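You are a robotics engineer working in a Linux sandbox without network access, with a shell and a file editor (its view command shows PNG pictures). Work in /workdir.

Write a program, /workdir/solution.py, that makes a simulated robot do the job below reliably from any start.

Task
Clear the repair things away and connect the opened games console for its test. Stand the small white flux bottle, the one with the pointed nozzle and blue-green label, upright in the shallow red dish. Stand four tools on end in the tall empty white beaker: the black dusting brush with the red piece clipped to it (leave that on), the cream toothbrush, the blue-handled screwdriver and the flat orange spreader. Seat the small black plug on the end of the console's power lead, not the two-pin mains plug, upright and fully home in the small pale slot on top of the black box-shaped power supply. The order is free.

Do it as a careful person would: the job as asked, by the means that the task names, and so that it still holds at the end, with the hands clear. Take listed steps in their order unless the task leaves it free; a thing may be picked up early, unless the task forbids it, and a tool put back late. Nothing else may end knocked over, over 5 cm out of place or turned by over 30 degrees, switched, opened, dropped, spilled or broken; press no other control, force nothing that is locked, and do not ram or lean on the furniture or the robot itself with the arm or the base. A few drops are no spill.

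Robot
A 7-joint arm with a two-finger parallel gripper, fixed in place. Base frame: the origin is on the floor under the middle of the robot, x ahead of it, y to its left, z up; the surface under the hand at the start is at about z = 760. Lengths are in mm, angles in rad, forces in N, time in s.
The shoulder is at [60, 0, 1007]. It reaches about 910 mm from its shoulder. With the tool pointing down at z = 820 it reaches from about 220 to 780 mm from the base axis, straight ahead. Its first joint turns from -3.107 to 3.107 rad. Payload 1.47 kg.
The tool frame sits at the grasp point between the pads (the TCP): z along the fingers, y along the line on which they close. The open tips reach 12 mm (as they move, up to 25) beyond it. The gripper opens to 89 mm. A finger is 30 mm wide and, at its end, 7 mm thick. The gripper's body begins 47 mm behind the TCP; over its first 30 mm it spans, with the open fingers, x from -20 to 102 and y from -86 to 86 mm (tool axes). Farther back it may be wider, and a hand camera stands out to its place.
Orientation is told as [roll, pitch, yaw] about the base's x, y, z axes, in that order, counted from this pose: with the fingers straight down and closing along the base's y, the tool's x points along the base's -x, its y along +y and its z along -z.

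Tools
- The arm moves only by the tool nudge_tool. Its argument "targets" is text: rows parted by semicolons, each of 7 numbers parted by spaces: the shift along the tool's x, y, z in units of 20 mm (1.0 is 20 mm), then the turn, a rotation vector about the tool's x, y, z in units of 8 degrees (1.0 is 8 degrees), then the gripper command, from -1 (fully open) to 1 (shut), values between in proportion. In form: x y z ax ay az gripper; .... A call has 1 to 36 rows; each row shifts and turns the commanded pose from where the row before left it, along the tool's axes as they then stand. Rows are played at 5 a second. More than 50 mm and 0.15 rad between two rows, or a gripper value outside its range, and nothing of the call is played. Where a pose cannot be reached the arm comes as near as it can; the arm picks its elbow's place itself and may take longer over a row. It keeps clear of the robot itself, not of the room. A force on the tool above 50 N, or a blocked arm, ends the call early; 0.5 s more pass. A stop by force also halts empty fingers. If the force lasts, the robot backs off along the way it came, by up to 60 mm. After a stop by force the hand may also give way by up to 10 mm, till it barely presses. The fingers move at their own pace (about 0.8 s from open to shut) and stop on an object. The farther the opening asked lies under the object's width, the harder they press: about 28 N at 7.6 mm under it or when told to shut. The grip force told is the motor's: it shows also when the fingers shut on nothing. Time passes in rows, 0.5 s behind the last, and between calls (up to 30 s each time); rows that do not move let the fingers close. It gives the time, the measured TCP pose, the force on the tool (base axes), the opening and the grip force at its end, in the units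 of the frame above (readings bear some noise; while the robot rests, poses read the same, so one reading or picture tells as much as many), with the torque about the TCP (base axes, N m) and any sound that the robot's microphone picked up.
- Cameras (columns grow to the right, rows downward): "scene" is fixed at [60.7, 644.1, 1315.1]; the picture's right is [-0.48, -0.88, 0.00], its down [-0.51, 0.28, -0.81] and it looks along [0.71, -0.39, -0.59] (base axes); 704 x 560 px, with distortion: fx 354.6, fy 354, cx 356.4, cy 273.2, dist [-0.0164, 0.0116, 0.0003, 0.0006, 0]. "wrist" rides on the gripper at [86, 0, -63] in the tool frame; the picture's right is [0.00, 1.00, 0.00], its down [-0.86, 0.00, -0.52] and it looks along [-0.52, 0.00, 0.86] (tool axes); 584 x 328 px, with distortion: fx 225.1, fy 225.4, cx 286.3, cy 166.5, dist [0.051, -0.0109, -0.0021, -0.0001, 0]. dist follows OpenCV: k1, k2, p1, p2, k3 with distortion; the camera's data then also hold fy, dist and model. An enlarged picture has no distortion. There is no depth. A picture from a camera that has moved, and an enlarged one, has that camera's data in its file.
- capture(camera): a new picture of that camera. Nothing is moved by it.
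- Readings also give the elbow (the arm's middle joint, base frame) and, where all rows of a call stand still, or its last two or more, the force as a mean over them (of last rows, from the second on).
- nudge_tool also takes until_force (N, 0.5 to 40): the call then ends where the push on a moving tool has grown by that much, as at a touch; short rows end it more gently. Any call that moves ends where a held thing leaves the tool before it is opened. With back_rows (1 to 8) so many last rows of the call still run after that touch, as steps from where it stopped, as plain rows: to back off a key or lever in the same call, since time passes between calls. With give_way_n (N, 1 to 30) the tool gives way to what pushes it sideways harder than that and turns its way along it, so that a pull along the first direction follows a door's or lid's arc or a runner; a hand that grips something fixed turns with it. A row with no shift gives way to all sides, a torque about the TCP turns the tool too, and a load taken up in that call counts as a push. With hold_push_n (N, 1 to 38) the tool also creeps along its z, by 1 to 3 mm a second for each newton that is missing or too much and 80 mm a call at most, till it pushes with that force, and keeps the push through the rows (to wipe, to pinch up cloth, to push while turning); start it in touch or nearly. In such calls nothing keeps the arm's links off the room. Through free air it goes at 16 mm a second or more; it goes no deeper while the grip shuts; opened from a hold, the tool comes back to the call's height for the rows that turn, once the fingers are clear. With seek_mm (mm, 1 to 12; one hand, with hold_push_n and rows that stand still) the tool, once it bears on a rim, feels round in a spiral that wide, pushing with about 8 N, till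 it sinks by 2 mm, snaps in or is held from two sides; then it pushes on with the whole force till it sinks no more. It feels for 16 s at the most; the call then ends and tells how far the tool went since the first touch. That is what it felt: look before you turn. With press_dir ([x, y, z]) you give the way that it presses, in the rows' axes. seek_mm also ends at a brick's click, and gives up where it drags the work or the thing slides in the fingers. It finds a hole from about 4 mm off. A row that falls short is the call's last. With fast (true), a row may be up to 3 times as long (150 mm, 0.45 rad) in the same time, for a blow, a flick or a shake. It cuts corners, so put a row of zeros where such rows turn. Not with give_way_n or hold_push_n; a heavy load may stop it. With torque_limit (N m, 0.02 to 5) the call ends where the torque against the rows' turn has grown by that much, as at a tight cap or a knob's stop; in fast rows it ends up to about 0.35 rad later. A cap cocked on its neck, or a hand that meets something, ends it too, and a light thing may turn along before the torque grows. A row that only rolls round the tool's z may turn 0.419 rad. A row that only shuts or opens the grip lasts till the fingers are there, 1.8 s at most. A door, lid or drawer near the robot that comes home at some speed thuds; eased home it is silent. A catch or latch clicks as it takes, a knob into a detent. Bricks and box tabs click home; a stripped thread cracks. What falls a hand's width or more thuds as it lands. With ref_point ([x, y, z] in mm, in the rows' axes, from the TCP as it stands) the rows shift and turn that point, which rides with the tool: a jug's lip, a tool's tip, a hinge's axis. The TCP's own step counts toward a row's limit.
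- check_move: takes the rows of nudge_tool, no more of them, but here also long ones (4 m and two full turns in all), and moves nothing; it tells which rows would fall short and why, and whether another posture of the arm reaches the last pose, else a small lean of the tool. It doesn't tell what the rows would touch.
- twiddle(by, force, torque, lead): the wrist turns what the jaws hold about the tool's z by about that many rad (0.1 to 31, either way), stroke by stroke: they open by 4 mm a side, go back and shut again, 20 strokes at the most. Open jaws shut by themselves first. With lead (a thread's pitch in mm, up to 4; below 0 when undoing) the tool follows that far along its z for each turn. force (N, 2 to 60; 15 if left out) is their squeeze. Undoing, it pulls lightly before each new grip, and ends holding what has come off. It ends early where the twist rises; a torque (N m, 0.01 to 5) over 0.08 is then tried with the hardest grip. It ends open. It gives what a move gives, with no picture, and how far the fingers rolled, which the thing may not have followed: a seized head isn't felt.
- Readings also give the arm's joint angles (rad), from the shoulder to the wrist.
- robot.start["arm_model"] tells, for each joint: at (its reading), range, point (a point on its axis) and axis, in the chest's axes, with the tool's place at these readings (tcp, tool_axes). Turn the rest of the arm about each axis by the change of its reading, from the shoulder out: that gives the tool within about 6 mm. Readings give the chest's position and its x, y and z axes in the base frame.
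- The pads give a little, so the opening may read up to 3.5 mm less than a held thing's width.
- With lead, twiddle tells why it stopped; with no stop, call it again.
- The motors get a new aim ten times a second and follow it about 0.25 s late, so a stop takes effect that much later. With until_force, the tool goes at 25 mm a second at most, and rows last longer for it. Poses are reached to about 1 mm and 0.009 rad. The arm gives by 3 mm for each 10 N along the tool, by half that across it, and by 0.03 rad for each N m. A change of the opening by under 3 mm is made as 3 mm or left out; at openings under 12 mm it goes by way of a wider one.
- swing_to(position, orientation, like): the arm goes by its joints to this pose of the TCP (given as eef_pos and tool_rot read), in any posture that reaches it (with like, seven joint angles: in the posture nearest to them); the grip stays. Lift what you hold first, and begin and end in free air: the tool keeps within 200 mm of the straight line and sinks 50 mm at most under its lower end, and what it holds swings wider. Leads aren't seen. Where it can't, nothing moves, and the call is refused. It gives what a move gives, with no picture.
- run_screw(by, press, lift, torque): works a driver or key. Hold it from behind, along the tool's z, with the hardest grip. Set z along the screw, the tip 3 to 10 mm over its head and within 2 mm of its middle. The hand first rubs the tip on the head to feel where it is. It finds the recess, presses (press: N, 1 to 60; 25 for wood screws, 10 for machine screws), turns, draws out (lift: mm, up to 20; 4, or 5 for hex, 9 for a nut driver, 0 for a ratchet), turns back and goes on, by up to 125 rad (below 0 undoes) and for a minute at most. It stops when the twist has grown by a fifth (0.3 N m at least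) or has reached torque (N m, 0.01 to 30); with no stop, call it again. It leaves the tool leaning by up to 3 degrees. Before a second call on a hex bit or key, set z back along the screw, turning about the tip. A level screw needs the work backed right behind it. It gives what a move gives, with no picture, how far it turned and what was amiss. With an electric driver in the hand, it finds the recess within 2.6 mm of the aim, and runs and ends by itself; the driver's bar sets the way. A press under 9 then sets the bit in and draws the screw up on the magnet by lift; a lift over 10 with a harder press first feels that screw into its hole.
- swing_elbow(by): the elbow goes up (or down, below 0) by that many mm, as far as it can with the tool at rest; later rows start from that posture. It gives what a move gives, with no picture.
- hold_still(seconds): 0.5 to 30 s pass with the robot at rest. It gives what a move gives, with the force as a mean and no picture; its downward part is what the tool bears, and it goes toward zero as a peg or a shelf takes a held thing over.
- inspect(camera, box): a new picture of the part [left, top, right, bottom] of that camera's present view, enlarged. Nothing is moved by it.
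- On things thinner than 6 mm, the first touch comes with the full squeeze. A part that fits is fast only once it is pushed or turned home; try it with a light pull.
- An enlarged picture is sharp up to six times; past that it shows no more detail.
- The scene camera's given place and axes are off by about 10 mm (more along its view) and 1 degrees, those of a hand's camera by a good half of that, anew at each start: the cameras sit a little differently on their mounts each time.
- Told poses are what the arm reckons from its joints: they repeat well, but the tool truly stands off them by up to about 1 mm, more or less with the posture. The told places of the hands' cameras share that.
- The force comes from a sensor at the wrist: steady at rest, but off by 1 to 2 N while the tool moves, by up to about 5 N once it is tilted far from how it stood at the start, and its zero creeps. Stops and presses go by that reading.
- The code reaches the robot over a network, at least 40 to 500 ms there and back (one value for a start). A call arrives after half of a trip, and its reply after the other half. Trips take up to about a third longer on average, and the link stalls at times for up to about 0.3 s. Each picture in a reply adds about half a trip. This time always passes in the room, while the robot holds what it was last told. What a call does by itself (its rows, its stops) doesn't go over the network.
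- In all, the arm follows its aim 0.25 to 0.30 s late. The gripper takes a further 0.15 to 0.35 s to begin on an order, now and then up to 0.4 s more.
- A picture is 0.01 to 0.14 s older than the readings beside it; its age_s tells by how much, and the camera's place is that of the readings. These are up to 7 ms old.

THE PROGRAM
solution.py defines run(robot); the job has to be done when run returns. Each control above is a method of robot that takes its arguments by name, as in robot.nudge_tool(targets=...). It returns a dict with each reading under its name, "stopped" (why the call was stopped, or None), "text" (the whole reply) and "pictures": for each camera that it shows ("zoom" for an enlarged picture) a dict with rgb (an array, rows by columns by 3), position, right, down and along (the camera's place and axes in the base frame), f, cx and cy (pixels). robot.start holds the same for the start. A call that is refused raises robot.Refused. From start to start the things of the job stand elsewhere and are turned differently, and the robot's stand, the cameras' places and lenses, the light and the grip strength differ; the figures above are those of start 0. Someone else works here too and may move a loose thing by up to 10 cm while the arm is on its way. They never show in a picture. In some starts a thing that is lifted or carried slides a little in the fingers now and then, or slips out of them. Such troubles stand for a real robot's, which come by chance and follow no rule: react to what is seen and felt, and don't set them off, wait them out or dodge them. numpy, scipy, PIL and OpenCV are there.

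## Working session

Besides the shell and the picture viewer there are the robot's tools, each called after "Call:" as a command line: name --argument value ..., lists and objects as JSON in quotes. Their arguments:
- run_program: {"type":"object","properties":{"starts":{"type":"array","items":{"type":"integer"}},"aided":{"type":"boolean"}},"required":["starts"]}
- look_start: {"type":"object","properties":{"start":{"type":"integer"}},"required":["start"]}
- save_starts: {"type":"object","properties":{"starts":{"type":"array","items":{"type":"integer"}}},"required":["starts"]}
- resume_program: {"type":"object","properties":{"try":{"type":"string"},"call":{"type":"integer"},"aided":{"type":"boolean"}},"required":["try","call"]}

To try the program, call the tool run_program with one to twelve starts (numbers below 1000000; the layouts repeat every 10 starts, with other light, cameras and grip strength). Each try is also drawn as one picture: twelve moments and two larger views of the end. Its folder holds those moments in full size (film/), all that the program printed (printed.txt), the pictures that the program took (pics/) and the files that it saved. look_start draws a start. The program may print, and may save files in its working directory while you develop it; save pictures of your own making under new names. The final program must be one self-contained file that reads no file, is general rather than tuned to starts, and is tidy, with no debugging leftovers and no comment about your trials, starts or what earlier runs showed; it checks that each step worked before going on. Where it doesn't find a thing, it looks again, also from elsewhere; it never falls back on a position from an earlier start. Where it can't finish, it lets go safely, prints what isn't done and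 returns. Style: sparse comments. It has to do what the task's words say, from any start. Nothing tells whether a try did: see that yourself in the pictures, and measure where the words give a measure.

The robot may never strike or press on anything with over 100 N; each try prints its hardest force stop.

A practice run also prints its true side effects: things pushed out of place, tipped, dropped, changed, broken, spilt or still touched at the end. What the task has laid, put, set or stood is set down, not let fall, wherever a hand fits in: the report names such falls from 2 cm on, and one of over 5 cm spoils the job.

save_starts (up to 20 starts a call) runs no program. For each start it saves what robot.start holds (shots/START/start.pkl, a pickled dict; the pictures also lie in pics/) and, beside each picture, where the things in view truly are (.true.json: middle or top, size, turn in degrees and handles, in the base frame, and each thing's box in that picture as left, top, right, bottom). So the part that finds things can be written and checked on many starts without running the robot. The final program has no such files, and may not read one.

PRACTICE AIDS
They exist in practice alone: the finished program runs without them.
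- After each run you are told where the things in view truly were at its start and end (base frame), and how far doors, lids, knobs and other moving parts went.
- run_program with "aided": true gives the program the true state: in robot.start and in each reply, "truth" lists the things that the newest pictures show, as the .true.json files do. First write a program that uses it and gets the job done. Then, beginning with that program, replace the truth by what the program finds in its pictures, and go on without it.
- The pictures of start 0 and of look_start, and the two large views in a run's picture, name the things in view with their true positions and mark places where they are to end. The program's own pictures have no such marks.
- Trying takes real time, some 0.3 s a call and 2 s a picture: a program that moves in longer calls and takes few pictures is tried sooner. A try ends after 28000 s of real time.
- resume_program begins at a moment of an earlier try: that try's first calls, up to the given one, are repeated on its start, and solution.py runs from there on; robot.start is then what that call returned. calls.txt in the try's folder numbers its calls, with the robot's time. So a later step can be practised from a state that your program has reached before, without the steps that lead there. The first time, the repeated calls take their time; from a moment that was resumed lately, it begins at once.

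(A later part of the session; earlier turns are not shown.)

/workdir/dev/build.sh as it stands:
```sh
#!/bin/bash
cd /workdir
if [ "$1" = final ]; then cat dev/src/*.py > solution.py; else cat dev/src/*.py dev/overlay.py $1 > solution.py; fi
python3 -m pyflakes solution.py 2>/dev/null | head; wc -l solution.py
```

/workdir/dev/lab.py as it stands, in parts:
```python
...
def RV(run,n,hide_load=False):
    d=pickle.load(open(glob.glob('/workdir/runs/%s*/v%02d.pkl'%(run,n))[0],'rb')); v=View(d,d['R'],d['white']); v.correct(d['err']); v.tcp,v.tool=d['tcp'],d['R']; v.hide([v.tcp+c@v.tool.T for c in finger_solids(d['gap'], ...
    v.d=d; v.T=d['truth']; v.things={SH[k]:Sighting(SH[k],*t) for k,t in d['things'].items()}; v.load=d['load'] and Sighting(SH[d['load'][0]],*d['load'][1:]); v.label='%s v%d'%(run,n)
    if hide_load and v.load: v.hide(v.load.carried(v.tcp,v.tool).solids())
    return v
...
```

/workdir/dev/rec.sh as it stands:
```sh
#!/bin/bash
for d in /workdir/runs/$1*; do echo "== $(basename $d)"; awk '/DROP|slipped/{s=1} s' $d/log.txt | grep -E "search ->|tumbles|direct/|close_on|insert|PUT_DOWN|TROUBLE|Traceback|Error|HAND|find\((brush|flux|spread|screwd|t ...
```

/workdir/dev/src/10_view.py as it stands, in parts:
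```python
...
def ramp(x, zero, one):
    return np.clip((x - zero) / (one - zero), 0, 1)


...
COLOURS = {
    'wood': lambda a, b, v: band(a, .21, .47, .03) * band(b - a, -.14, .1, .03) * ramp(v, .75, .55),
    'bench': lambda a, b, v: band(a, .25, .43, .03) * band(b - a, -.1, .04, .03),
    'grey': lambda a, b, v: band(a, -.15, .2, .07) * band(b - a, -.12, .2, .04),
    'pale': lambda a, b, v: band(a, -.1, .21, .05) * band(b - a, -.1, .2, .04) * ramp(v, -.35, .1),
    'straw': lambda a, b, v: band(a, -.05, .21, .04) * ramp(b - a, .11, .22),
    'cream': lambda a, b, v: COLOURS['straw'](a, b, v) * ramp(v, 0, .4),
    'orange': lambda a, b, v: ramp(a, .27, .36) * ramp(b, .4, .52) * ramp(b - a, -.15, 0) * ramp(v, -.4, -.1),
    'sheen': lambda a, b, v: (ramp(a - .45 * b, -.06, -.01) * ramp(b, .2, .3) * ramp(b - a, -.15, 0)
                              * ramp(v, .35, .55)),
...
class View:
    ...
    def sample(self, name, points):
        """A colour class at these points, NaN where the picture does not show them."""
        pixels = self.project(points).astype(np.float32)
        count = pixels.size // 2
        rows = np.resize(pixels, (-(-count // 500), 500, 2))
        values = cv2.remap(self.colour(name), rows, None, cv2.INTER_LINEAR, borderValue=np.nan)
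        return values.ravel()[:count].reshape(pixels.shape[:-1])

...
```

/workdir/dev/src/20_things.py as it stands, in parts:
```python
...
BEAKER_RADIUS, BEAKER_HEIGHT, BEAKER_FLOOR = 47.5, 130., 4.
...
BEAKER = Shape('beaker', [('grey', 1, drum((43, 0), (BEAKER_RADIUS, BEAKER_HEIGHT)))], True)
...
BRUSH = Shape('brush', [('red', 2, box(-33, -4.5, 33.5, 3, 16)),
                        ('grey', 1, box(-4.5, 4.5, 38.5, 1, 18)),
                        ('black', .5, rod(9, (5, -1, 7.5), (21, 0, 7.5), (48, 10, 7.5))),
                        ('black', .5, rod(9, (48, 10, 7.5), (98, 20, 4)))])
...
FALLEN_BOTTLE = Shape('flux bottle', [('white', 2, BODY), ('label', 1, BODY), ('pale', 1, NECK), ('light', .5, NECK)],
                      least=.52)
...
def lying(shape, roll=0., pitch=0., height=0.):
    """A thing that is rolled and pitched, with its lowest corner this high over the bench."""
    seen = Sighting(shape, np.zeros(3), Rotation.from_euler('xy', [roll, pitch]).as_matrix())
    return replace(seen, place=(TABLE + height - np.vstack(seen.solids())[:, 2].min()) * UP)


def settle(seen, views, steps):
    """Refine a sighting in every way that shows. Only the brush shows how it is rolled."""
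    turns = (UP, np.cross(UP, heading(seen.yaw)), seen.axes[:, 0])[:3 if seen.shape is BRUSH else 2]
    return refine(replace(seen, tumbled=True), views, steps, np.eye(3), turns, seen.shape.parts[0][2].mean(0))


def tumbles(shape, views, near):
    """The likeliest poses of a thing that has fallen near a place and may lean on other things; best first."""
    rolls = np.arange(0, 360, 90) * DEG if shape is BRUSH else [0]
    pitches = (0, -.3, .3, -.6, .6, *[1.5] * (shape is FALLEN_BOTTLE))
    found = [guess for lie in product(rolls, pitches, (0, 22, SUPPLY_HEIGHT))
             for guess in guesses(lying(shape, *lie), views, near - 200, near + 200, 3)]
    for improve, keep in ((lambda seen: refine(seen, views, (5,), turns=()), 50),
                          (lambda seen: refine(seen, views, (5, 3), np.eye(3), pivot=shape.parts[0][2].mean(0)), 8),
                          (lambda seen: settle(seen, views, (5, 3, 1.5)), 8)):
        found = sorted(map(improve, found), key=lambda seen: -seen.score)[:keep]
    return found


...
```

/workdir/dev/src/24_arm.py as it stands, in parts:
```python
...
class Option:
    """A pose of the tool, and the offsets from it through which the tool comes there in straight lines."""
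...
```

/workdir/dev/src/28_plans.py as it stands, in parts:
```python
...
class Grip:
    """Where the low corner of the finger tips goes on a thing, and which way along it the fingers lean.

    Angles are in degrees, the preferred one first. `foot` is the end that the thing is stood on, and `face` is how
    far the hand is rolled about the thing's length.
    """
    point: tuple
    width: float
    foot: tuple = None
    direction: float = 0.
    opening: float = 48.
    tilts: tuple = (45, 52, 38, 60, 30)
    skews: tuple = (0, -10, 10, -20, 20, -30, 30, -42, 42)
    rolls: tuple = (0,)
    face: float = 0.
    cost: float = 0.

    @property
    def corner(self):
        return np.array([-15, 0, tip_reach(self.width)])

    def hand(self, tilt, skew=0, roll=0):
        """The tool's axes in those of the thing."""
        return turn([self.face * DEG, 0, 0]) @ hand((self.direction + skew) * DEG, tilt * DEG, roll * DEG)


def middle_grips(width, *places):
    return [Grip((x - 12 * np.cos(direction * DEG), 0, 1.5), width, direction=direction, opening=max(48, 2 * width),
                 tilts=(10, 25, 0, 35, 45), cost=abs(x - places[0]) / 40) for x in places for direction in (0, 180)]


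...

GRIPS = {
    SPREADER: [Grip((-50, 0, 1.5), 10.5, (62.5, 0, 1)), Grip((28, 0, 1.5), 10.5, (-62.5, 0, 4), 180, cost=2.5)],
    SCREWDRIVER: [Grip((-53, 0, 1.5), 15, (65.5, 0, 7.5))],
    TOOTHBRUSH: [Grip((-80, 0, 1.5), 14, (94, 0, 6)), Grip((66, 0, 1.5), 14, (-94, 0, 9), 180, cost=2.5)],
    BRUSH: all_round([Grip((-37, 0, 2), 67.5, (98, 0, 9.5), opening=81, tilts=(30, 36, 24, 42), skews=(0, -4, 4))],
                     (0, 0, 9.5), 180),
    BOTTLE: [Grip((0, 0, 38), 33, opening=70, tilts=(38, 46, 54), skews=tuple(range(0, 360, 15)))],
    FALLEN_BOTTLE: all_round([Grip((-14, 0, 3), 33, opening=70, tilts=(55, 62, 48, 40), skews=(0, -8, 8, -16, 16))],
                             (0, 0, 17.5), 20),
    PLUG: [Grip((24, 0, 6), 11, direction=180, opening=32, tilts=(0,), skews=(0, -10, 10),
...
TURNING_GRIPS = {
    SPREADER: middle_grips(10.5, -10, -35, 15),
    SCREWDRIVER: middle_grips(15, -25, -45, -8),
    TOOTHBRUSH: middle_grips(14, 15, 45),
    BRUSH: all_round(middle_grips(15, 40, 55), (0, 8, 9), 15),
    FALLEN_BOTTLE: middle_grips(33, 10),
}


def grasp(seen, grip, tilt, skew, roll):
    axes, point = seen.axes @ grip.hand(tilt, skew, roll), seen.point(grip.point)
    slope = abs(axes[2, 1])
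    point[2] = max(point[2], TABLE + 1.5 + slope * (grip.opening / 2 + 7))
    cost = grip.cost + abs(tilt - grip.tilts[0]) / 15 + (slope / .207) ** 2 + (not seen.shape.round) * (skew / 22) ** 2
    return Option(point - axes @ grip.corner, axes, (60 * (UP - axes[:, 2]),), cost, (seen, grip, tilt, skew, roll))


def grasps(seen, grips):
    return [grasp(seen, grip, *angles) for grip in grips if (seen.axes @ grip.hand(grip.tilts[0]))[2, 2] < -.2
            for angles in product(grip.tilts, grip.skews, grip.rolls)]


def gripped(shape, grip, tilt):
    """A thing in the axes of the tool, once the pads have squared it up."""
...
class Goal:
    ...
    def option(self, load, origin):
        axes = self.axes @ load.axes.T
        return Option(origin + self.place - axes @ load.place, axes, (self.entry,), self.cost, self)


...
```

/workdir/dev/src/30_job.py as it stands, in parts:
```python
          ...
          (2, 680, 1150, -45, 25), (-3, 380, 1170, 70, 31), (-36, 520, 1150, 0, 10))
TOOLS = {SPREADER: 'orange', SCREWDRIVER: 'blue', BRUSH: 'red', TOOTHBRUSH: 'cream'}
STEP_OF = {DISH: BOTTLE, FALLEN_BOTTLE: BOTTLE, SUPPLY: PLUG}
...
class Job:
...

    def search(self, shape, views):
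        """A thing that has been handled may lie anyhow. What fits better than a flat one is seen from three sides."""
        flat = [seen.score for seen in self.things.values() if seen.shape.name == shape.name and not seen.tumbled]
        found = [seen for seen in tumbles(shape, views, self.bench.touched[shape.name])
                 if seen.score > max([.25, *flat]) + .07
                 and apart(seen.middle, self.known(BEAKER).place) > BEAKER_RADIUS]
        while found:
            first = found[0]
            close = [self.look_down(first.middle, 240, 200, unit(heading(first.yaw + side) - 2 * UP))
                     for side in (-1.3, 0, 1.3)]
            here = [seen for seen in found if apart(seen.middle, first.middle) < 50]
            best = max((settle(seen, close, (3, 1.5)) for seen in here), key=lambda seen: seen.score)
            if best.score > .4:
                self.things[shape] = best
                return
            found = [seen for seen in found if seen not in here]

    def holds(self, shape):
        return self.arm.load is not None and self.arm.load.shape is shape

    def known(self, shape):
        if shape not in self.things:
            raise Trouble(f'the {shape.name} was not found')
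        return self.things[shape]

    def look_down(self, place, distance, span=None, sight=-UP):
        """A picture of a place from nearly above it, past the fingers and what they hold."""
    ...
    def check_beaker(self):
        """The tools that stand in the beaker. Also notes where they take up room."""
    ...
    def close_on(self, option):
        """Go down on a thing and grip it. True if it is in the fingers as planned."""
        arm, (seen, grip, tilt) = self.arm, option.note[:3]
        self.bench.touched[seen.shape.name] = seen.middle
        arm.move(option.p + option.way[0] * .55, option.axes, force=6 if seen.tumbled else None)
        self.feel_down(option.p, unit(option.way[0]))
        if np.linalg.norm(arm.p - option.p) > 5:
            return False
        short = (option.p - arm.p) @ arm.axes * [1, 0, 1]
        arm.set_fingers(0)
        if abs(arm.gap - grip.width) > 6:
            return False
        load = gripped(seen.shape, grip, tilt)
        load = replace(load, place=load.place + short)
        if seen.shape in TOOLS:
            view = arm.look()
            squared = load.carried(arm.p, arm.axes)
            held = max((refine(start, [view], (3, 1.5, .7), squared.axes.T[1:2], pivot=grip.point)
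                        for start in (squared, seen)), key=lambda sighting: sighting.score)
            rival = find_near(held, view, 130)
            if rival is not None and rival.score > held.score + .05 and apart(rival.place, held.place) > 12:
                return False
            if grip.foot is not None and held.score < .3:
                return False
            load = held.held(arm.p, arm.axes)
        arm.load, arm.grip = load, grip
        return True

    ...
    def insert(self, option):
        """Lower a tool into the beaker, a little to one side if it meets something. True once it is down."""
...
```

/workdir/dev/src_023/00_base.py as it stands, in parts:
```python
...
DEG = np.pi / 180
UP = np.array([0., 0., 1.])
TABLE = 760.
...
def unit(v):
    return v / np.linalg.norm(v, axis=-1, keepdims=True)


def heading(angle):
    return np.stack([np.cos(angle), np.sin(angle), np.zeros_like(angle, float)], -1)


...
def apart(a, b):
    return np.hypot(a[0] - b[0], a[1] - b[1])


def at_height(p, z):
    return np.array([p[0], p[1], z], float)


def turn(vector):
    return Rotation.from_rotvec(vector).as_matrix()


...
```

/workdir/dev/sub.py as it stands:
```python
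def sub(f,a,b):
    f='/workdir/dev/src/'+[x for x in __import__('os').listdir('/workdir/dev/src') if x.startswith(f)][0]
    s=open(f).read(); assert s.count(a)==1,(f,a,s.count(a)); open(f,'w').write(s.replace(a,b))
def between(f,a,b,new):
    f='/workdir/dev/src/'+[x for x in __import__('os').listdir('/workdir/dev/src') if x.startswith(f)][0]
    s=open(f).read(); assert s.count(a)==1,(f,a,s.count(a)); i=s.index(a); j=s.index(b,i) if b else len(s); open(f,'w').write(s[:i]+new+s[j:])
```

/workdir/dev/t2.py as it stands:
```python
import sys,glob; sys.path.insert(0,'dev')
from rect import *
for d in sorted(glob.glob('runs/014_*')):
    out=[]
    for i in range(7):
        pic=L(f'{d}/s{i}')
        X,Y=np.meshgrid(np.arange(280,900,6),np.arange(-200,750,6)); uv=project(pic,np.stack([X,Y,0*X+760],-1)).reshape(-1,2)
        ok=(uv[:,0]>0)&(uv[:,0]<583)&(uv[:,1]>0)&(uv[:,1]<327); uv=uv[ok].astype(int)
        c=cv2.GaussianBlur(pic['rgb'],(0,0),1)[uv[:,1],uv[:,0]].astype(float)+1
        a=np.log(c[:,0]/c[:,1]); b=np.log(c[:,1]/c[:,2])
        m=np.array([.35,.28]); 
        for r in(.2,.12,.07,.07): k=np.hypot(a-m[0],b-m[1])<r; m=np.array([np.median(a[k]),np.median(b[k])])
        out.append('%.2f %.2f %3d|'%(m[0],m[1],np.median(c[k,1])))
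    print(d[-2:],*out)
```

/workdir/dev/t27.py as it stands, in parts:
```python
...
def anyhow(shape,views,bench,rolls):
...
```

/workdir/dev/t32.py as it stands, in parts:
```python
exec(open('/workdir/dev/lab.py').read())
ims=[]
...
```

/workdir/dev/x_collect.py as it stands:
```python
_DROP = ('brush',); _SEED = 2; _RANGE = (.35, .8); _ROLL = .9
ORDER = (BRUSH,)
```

View /workdir/v/m.png

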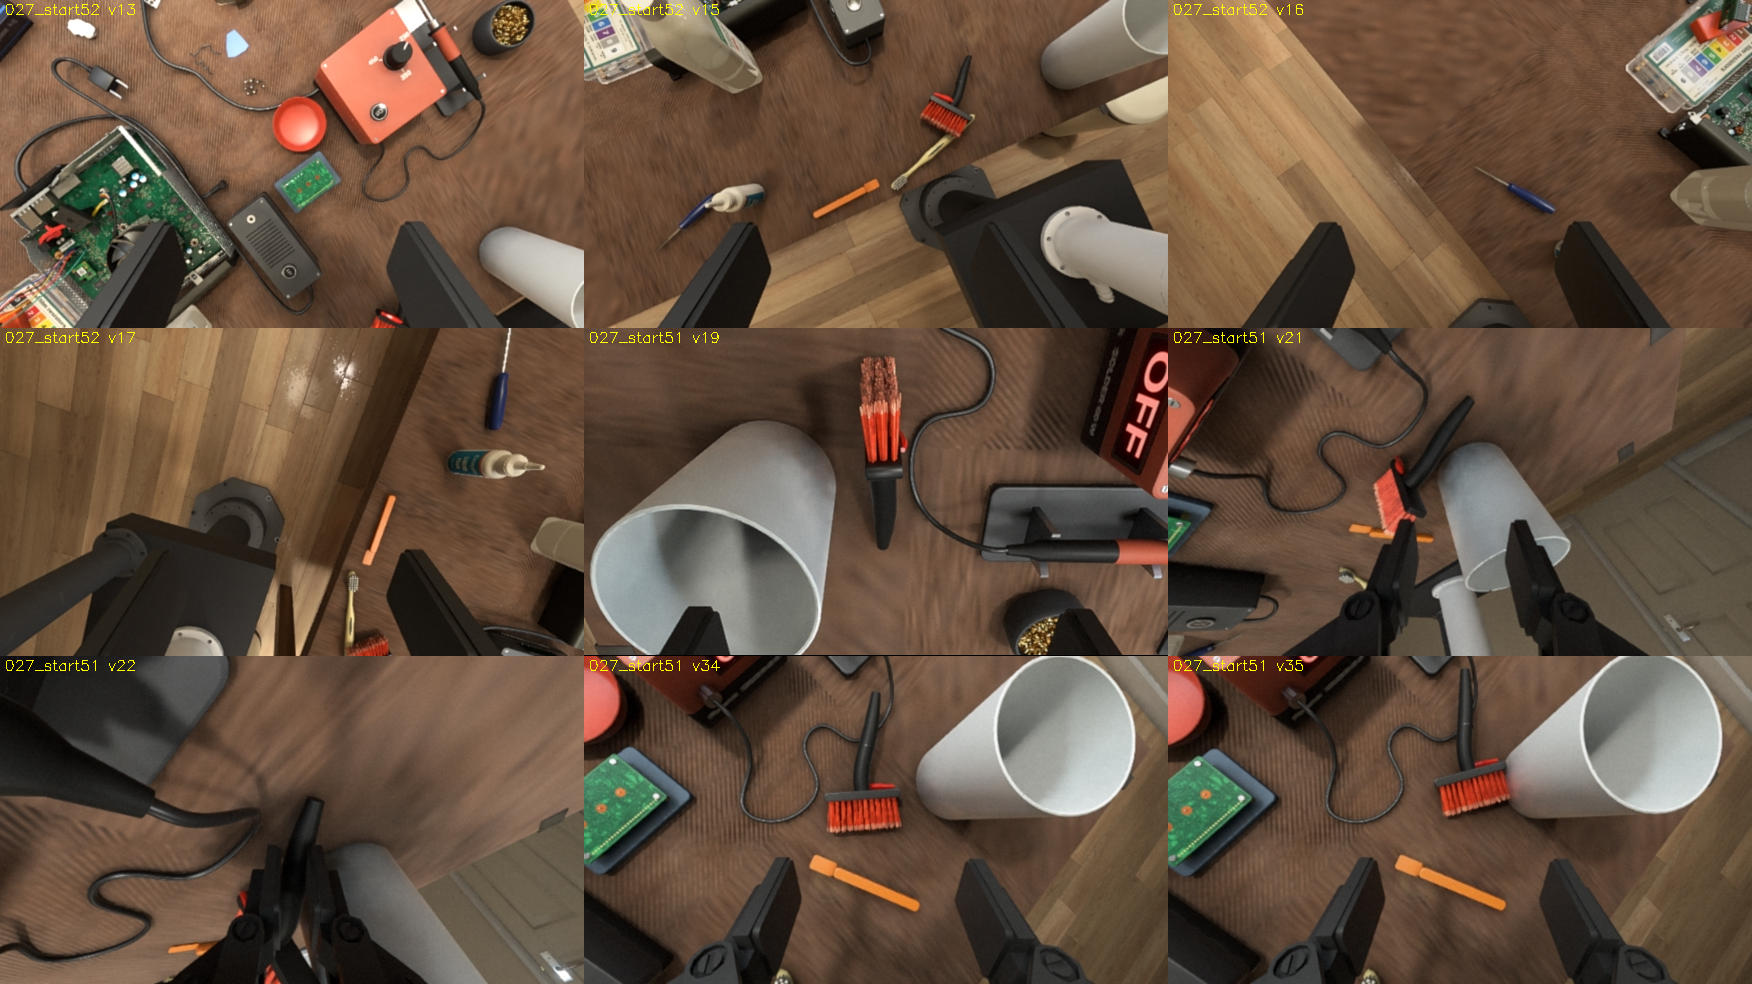

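```bash
cd /workdir; cp -r dev/src dev/src_027; cat dev/sub.py; grep -n "BRUSH: " dev/src_023/28_plans.py; cat dev/x_data.py; grep -n -B3 -A3 "DROP" runs/027_start52/log.txt | cut -c1-200 | head -20
```

```text
def sub(f,a,b):
    f='/workdir/dev/src/'+[x for x in __import__('os').listdir('/workdir/dev/src') if x.startswith(f)][0]
    s=open(f).read(); assert s.count(a)==1,(f,a,s.count(a)); open(f,'w').write(s.replace(a,b))
def between(f,a,b,new):
    f='/workdir/dev/src/'+[x for x in __import__('os').listdir('/workdir/dev/src') if x.startswith(f)][0]
    s=open(f).read(); assert s.count(a)==1,(f,a,s.count(a)); i=s.index(a); j=s.index(b,i) if b else len(s); open(f,'w').write(s[:i]+new+s[j:])
34:    TOOTHBRUSH: [Grip((-80, 0, 1.5), 14, (94, 0, 6)), Grip((66, 0, 1.5), 14, (-94, 0, 9), 180, cost=2.5)],
35:    BRUSH: [Grip((-37, 0, 2), 67.5, (98, 0, 9.5), opening=81, tilts=(30, 36, 24, 42), skews=(0, -4, 4))],
42:                 TOOTHBRUSH: middle_grips(14, 15, 45), BRUSH: middle_grips(15, 25),
_swing0 = Arm.swing; _dropped = set(); _rng = None; _at = {}
def _swing1(self, q):
    global _rng
    if _rng is None: _rng = np.random.default_rng(int(self.lens['f'] * 1000) + _SEED)
    name = self.load and self.load.shape.name
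    if name and name not in _dropped and name in _DROP:
        path = np.linspace(self.q, q, 21); p, axes, _, _ = self.chain.forward(path); at = p + axes @ self.load.place
        d = np.linalg.norm((at - self.bench.things[DISH if name == 'flux bottle' else BEAKER].place)[:, :2], axis=1)
        limit = _at.setdefault(name, 60 + (d[0] - 60) * _rng.uniform(*_RANGE))
        ok = np.nonzero(d < limit)[0]
        if len(ok):
            if ok[0]: _swing0(self, path[ok[0]])
            if _ROLL: self.move(self.p, turn(at_height(self.carried().axes[:, 0], 0) * _rng.uniform(-_ROLL, _ROLL)) @ self.axes, force=4)
            _dropped.add(name); load = self.load; self.load = None
            _log('DROP', name, load.carried(self.p, self.axes).place)
            self.set_fingers(min(self.gap + 12, OPEN)); self.load = load; self.set_fingers(0)
    _swing0(self, q)
Arm.swing = _swing1
54-    #34 t64 swing [574.6 101.3 972.7] F[-0.8  0.  -0.3] gap 68.4
55-    #35 t65 swing [544.4  96.2 990.6] F[-1.  -0.5 -0.5] gap 68.4
56-    #36 t67 nudge!4 [544.4  96.9 990.6] F[-1.2 -0.6 -0.1] gap 68.4
57:DROP brush [576.9  97.6 962.7]
58-    #37 t68 nudge [544.7  96.4 990.5] F[-1.3 -0.6 -0.1] gap 80.0 HEARD thud
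59-    #38 t71 nudge [544.7  96.4 990.5] F[-1.2 -0.6 -0.1] gap 0.0
60-  bring TROUBLE the brush slipped out of the fingers
```

```bash
cd /workdir; cat > /tmp/e.py <<'EOF'
exec(open('/workdir/dev/sub.py').read())
sub('28','''    Angles are in degrees, the preferred one first. `foot` is the end that the thing is stood on, and `face` is how
    far the hand is rolled about the thing's length.
''','''    Angles are in degrees, the preferred one first. `foot` is the end that the thing is stood on. `face` is how far
    the hand is rolled about the part it takes, and `bend` how far that part is bent from the thing's length.
''')
sub('28','''    face: float = 0.
    cost: float = 0.
''','''    face: float = 0.
    bend: float = 0.
    cost: float = 0.
''')
sub('28','''        return turn([self.face * DEG, 0, 0]) @ hand((self.direction + skew) * DEG, tilt * DEG, roll * DEG)
''','''        part = turn(UP * self.bend * DEG) @ turn([self.face * DEG, 0, 0])
        return part @ hand((self.direction + skew) * DEG, tilt * DEG, roll * DEG)
''')
between('28','def middle_grips','GRIPS = {','''def middle_grips(width, *places, **more):
    return [Grip((x - 12 * np.cos(direction * DEG), 0, 1.5), width, direction=direction, opening=max(48, 2 * width),
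                 tilts=(10, 25, 0, 35, 45), cost=abs(x - places[0]) / 40, **more)
            for x in places for direction in (0, 180)]


def all_round(grips, height, step):
    """These grips from faces that lie `step` degrees apart, round a part whose axis is this high."""
    return [replace(grip, face=face, point=height * UP + turn(UP * grip.bend * DEG)
                    @ turn([face * DEG, 0, 0]) @ (grip.point - height * UP))
            for face in range(0, 360, step) for grip in grips]


''')
sub('28','''                     (0, 0, 9.5), 180),''','''                     9.5, 180),''')
sub('28','''                             (0, 0, 17.5), 20),''','''                             17.5, 20),''')
sub('28','''    BRUSH: all_round(middle_grips(15, 40, 55), (0, 8, 9), 15),''','''    BRUSH: all_round(middle_grips(15, 55, 68, skews=(0, -8, 8, -16, 16), bend=11), 9, 30),''')
between('28','def grasp(seen','def grasps','''def grasp(seen, grip, tilt, skew, roll):
    """On a tumbled thing, whose height and roll are less sure, the fingers go deeper and more nearly level."""
    axes, point = seen.axes @ grip.hand(tilt, skew, roll), seen.point(grip.point)
    if seen.tumbled:
        across = unit(np.cross(axes[:, 1], UP))
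        axes = turn(-across * np.clip(np.arcsin(axes[2, 1]), -.3, .3)) @ axes
        point += SPARE_DEPTH * axes[:, 2]
    slope = abs(axes[2, 1])
    point[2] = max(point[2], TABLE + 1.5 + slope * (grip.opening / 2 + 7))
    cost = grip.cost + abs(tilt - grip.tilts[0]) / 15 + (slope / .207) ** 2 + (not seen.shape.round) * (skew / 22) ** 2
    return Option(point - axes @ grip.corner, axes, (60 * (UP - axes[:, 2]),), cost, (seen, grip, tilt, skew, roll))


''')
sub('28','''    FALLEN_BOTTLE: middle_grips(33, 10),
}
''','''    FALLEN_BOTTLE: middle_grips(33, 10),
}
SPARE_DEPTH = 7.
''')
sub('30','''        if np.linalg.norm(arm.p - option.p) > 5:
            return False
        short = (option.p - arm.p) @ arm.axes * [1, 0, 1]
''','''        if np.linalg.norm(arm.p - option.p) > 5 + seen.tumbled * SPARE_DEPTH:
            return False
        short = ((seen.point(grip.point) - arm.p) @ arm.axes - grip.corner) * [1, 0, 1]
''')
EOF
python3 /tmp/e.py; cat > /tmp/t.py <<'EOF'
exec(open('/workdir/dev/lab.py').read())
for r in (0,10,25,80,100,170,200):
    s=replace(lying(BRUSH,r*DEG,0,0),tumbled=True)
    for G in (GRIPS,TURNING_GRIPS):
        o=sorted(grasps(s,G[BRUSH]),key=lambda o:o.cost)[:3]
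        print(r,[(round(x.cost,2),x.note[1].face,x.note[1].direction,round(np.arcsin(x.axes[2,1])/DEG),(x.p+x.axes@x.note[1].corner).round()) for x in o])
EOF
python3 /tmp/t.py | sed 's/np.float64//g; s/array//g'
```

```text
0 [((0.0), 0, 0.0, 0, ([-34.,   0., 762.])), ((0.03), 0, 0.0, 0, ([-34.,  -0., 762.])), ((0.03), 0, 0.0, 0, ([-34.,   0., 762.]))]
0 [((0.0), 0, 0, 0, ([ 43.,   8., 762.])), ((0.0), 0, 180, 0, ([ 65.,  13., 762.])), ((0.13), 0, 0, 0, ([ 43.,   8., 762.]))]
10 [((0.0), 0, 0.0, 0, ([-34.,  -0., 762.])), ((0.03), 0, 0.0, 0, ([-34.,  -1., 762.])), ((0.03), 0, 0.0, 0, ([-33.,  -0., 762.]))]
10 [((0.0), 0, 0, 0, ([ 44.,   8., 762.])), ((0.0), 0, 180, 0, ([ 65.,  12., 762.])), ((0.06), 330, 0, 3, ([ 44.,   4., 763.]))]
25 [((0.43), 0, 0.0, -8, ([-34.,  -0., 771.])), ((0.46), 0, 0.0, -8, ([-34.,  -0., 771.])), ((0.46), 0, 0.0, -8, ([-33.,   0., 771.]))]
25 [((0.0), 330, 0, 0, ([ 45.,   3., 773.])), ((0.0), 330, 180, 0, ([ 66.,   7., 775.])), ((0.13), 330, 0, 0, ([ 45.,   3., 773.]))]
80 []
80 [((0.0), 270, 0, 0, ([ 46.,  -9., 794.])), ((0.0), 270, 180, 0, ([ 67.,  -8., 798.])), ((0.04), 300, 0, -2, ([ 46.,  -4., 794.]))]
100 []
100 [((0.0), 270, 180, 0, ([ 67., -10., 798.])), ((0.0), 270, 0, 0, ([ 46.,  -9., 794.])), ((0.04), 240, 0, 2, ([ 46., -13., 794.]))]
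170 [((0.0), 180, 0.0, 0, ([-34.,  -3., 762.])), ((0.03), 180, 0.0, 0, ([-33.,  -3., 762.])), ((0.03), 180, 0.0, 0, ([-34.,  -3., 762.]))]
170 [((0.0), 180, 0, 0, ([ 44., -11., 763.])), ((0.0), 180, 180, 0, ([ 65., -15., 763.])), ((0.06), 210, 0, -3, ([ 44.,  -7., 763.]))]
200 [((0.06), 180, 0.0, -3, ([-33.,   6., 768.])), ((0.09), 180, 0.0, -3, ([-34.,   6., 768.])), ((0.09), 180, 0.0, -3, ([-33.,   6., 768.]))]
200 [((0.0), 150, 0, 0, ([ 42.,  -6., 764.])), ((0.0), 150, 180, 0, ([ 63., -10., 763.])), ((0.04), 180, 0, -2, ([ 43.,  -2., 765.]))]
```

```bash
cd /workdir; cat > /tmp/e.py <<'EOF'
exec(open('/workdir/dev/sub.py').read())
between('28','def grasp(seen','def grasps','''def grasp(seen, grip, tilt, skew, roll):
    """On a tumbled thing, whose height and roll are less sure, the fingers go deeper and more nearly level."""
    axes = seen.axes @ grip.hand(tilt, skew, roll)
    levelled = seen.tumbled * np.clip(np.arcsin(axes[2, 1]), -.3, .3)
    axes = turn(levelled * unit(np.cross(UP, axes[:, 1]))) @ axes
    point, slope = seen.point(grip.point) + seen.tumbled * SPARE_DEPTH * axes[:, 2], abs(axes[2, 1])
    point[2] = max(point[2], TABLE + 1.5 + slope * (grip.opening / 2 + 7))
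    cost = (grip.cost + abs(tilt - grip.tilts[0]) / 15 + (slope / .207) ** 2 + abs(levelled)
            + (not seen.shape.round) * (skew / 22) ** 2)
    return Option(point - axes @ grip.corner, axes, (60 * (UP - axes[:, 2]),), cost, (seen, grip, tilt, skew, roll))


''')
sub('20','def tumbles(shape, views, near):','def tumbles(shape, views, near, reach):')
sub('20','views, near - 200, near + 200, 3)]','views, near - reach, near + reach, reach // 60)]')
between('30','    def search(self','    def holds','''    def search(self, shape, views):
        """A thing that has been handled may lie anyhow. What fits better than a flat one is seen from three sides."""
        flat = max([seen.score for seen in self.things.values() if seen.shape.name == shape.name and not seen.tumbled],
                   default=0)
        tried = []
        for reach in (200,) if flat else (200, 450):
            found = [seen for seen in tumbles(shape, views, self.bench.touched[shape.name], reach)
                     if seen.score > max(flat, .25) + .07
                     and apart(seen.middle, self.known(BEAKER).place) > BEAKER_RADIUS]
            for first in found:
                if all(apart(first.middle, place) > 50 for place in tried):
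                    tried.append(first.middle)
                    close = [self.look_down(first.middle, 240, 200, unit(heading(first.yaw + side) - 2 * UP))
                             for side in (-1.3, 0, 1.3)]
                    fits = [settle(seen, close, (3, 1.5)) for seen in found if apart(seen.middle, first.middle) <= 50]
                    best = max(fits, key=lambda seen: seen.score)
                    if best.score > .4:
                        self.things[shape] = best
                        return

''')
EOF
python3 /tmp/e.py; cat dev/t31.py; cat > /tmp/t.py <<'EOF'
exec(open('/workdir/dev/lab.py').read())
V=[RV('027_start52',n) for n in range(11,18)]
t=time.time()
for s in tumbles(BRUSH,V,np.array([577,98,960.]),450): print(s.middle,s.yaw/DEG,np.arccos(s.axes[2,2])/DEG,s.score)
print(time.time()-t)
EOF
python3 /tmp/t.py
```

```text
exec(open('/workdir/dev/lab.py').read())
from multiprocessing import Pool
import re,sys
cv2.setNumThreads(1)
NAMES={'brush':'dusting brush','flux bottle':'flux bottle','spreader':'paste spreader','screwdriver':'torx screwdriver','toothbrush':'toothbrush'}
def last_views(run,s):
    n=len(glob.glob('/workdir/runs/%s_start%d/v*.pkl'%(run,s))); return [RV('%s_start%d'%(run,s),i) for i in range(n-6,n+1)]
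def mid(s):
    k=np.vstack([k for _,_,k in s.shape.parts]); return s.point([5,0,17.5] if s.shape is FALLEN_BOTTLE else (k.min(0)+k.max(0))/2)
def job(a):
    run,s,shape=a; shape=globals()[shape]
    V=last_views(run,s); t0=time.time(); T=V[-1].T[NAMES[shape.name]]; c=np.array(T['centre'],float)
    m=re.search(r'DROP %s \[(.*?)\]'%shape.name,open('/workdir/runs/%s_start%d/log.txt'%(run,s)).read())
    near=np.array(m.group(1).split(),float) if m else c
    S=tumbles(shape,V,near); f=find(shape,V)
    good=[x for x in S if np.linalg.norm(mid(x)-c)<20]; bad=[x for x in S if np.linalg.norm(mid(x)-c)>40]
    return '%s %d %.0fs tilt %3d flat %.2f| '%(shape.name[:6],s,time.time()-t0,T['tilt'],f.score if f else 0)+' | '.join('%.2f d%s t%.0f p%.0f'%(x.score,np.round(mid(x)-c).astype(int),np.arccos(x.axes[2,2])/DEG,np.arcsin(x.axes[2,0])/DEG) for x in good[:1]+good[-1:])+' BAD '+' '.join('%.2f'%x.score for x in bad[:2])
if __name__=='__main__':
    jobs=[('024',s,k) for k in ('BRUSH','FALLEN_BOTTLE') for s in range(50,60)]+[('025',59,'SPREADER'),('025',55,'SPREADER'),('025',50,'SPREADER'),('025',52,'TOOTHBRUSH'),('025',56,'TOOTHBRUSH'),('025',52,'SCREWDRIVER'),('025',56,'SCREWDRIVER')]
    for t in Pool(2).imap(job,jobs): print(t,flush=True)
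[380.25 111.8  778.2 ] -57.63405260661354 10.839916589364577 0.6222333599273955
[379.45 112.3  778.17] -57.23770030355901 11.722239558851369 0.6218143065872692
[380.3  111.97 778.23] -57.48885745124675 12.573229233928615 0.6198796213859801
[380.28 112.03 777.89] -57.538546857524345 10.553364243306186 0.6187507767991898
[380.45 112.2  783.37] -56.98663835903168 12.252615472867504 0.55879018742306
[384.18 120.1  796.05] -50.342571432865896 26.214976257876337 0.5360215816951497
[368.45 110.21 803.04] -47.64403414864281 150.4818178485309 0.5218299905186504
[367.6  111.08 804.68] -47.57743272450225 148.79842830047357 0.5197529818731432
40.95466160774231
```

```bash
cd /workdir; ls runs | cut -c1-3 | uniq -c | tail -12; cat > /tmp/t.py <<'EOF'
exec(open('/workdir/dev/lab.py').read())
import re
COLOURS['dim']=lambda a,b,v: COLOURS['straw'](a,b,v)*ramp(v,-.5,-.1)
rows=[]
for d in sorted(glob.glob('/workdir/runs/02[0-2]_*')):
    if not os.path.exists(d+'/log.txt'): continue
    L=open(d+'/log.txt').read().split('\n'); run=os.path.basename(d); tb=False
    for i,l in enumerate(L):
        if 'STAND_TOOL' in l: cur=l
        if 'insert(' in l and '-> True' in l and 'toothbrush' in cur: tb=True
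        if 'check_beaker()' in l:
            m=[re.search(r'rim_centre\(v(\d+) \[(.*?)\]\) -> (\[(.*?)\])?',x) for x in L[i-3:i]]; m=[x for x in m if x]
            if not m: continue
            m=m[-1]; v=RV(run,int(m.group(1))); c=at_height(np.array((m.group(4) or m.group(2)).split(),float),TABLE)
            grid=np.mgrid[-48:49:3,-48:49:3,126:136:6].reshape(3,-1).T.astype(float); r=np.hypot(grid[:,0],grid[:,1])
            rows.append((tb,run,m.group(1),*[((v.sample(k,c+grid)>.5)&(r<BEAKER_RADIUS)).mean() for k in ('cream','straw','dim')]))
for tb in (False,True):
    R=[r for r in rows if r[0]==tb]; print(tb,len(R))
    for k in (3,4,5): print(np.sort([r[k] for r in R])[::1 if tb else -1][:22]*1000)
EOF
python3 /tmp/t.py
```

```text
      1 016
      3 017
     10 018
      6 019
     10 020
      5 021
      6 022
     10 023
     10 024
     10 025
      6 026
      8 027
False 34
[0. 0. 0. 0. 0. 0. 0. 0. 0. 0. 0. 0. 0. 0. 0. 0. 0. 0. 0. 0. 0. 0.]
[11.48  8.72  5.97  5.05  4.59  4.59  3.21  3.21  2.75  1.84  1.84  1.84  1.84  0.92  0.46  0.46  0.46  0.46  0.46  0.    0.    0.  ]
[0. 0. 0. 0. 0. 0. 0. 0. 0. 0. 0. 0. 0. 0. 0. 0. 0. 0. 0. 0. 0. 0.]
True 10
[ 0.    0.    2.75  4.59  5.51  7.81  8.26 11.02 12.86 20.66]
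[11.48 14.23 26.63 28.47 35.81 42.24 50.51 53.72 54.64 60.15]
[ 0.    2.75  3.21  7.81 10.56 11.48 15.61 22.96 24.33 36.27]
```

```bash
cd /workdir; for r in "-.8,-.4" "-1.1,-.7"; do sed "s/ramp(v,-.5,-.1)/ramp(v,$r)/" /tmp/t.py > /tmp/t2.py; python3 /tmp/t2.py | sed -n '4p;8p'; done
```

```text
[0. 0. 0. 0. 0. 0. 0. 0. 0. 0. 0. 0. 0. 0. 0. 0. 0. 0. 0. 0. 0. 0.]
[ 2.75  4.13  5.97 11.02 12.4  14.23 24.33 28.01 33.06 49.13]
[0.92 0.46 0.   0.   0.   0.   0.   0.   0.   0.   0.   0.   0.   0.   0.   0.   0.   0.   0.   0.   0.   0.  ]
[ 2.75  5.97  9.64 11.48 16.99 18.82 31.22 31.22 42.24 51.88]
```

```bash
cd /workdir; cat > /tmp/e.py <<'EOF'
exec(open('/workdir/dev/sub.py').read())
sub('10','''ramp(v, 0, .4),
''','''ramp(v, 0, .4),
    'shaded cream': lambda a, b, v: COLOURS['straw'](a, b, v) * ramp(v, -1, -.6),
''')
sub('30',"TOOTHBRUSH: 'cream'}","TOOTHBRUSH: 'shaded cream'}")
EOF
python3 /tmp/e.py; dev/build.sh "dev/x_data.py dev/x_collect.py"
```

```text
1689 solution.py
```

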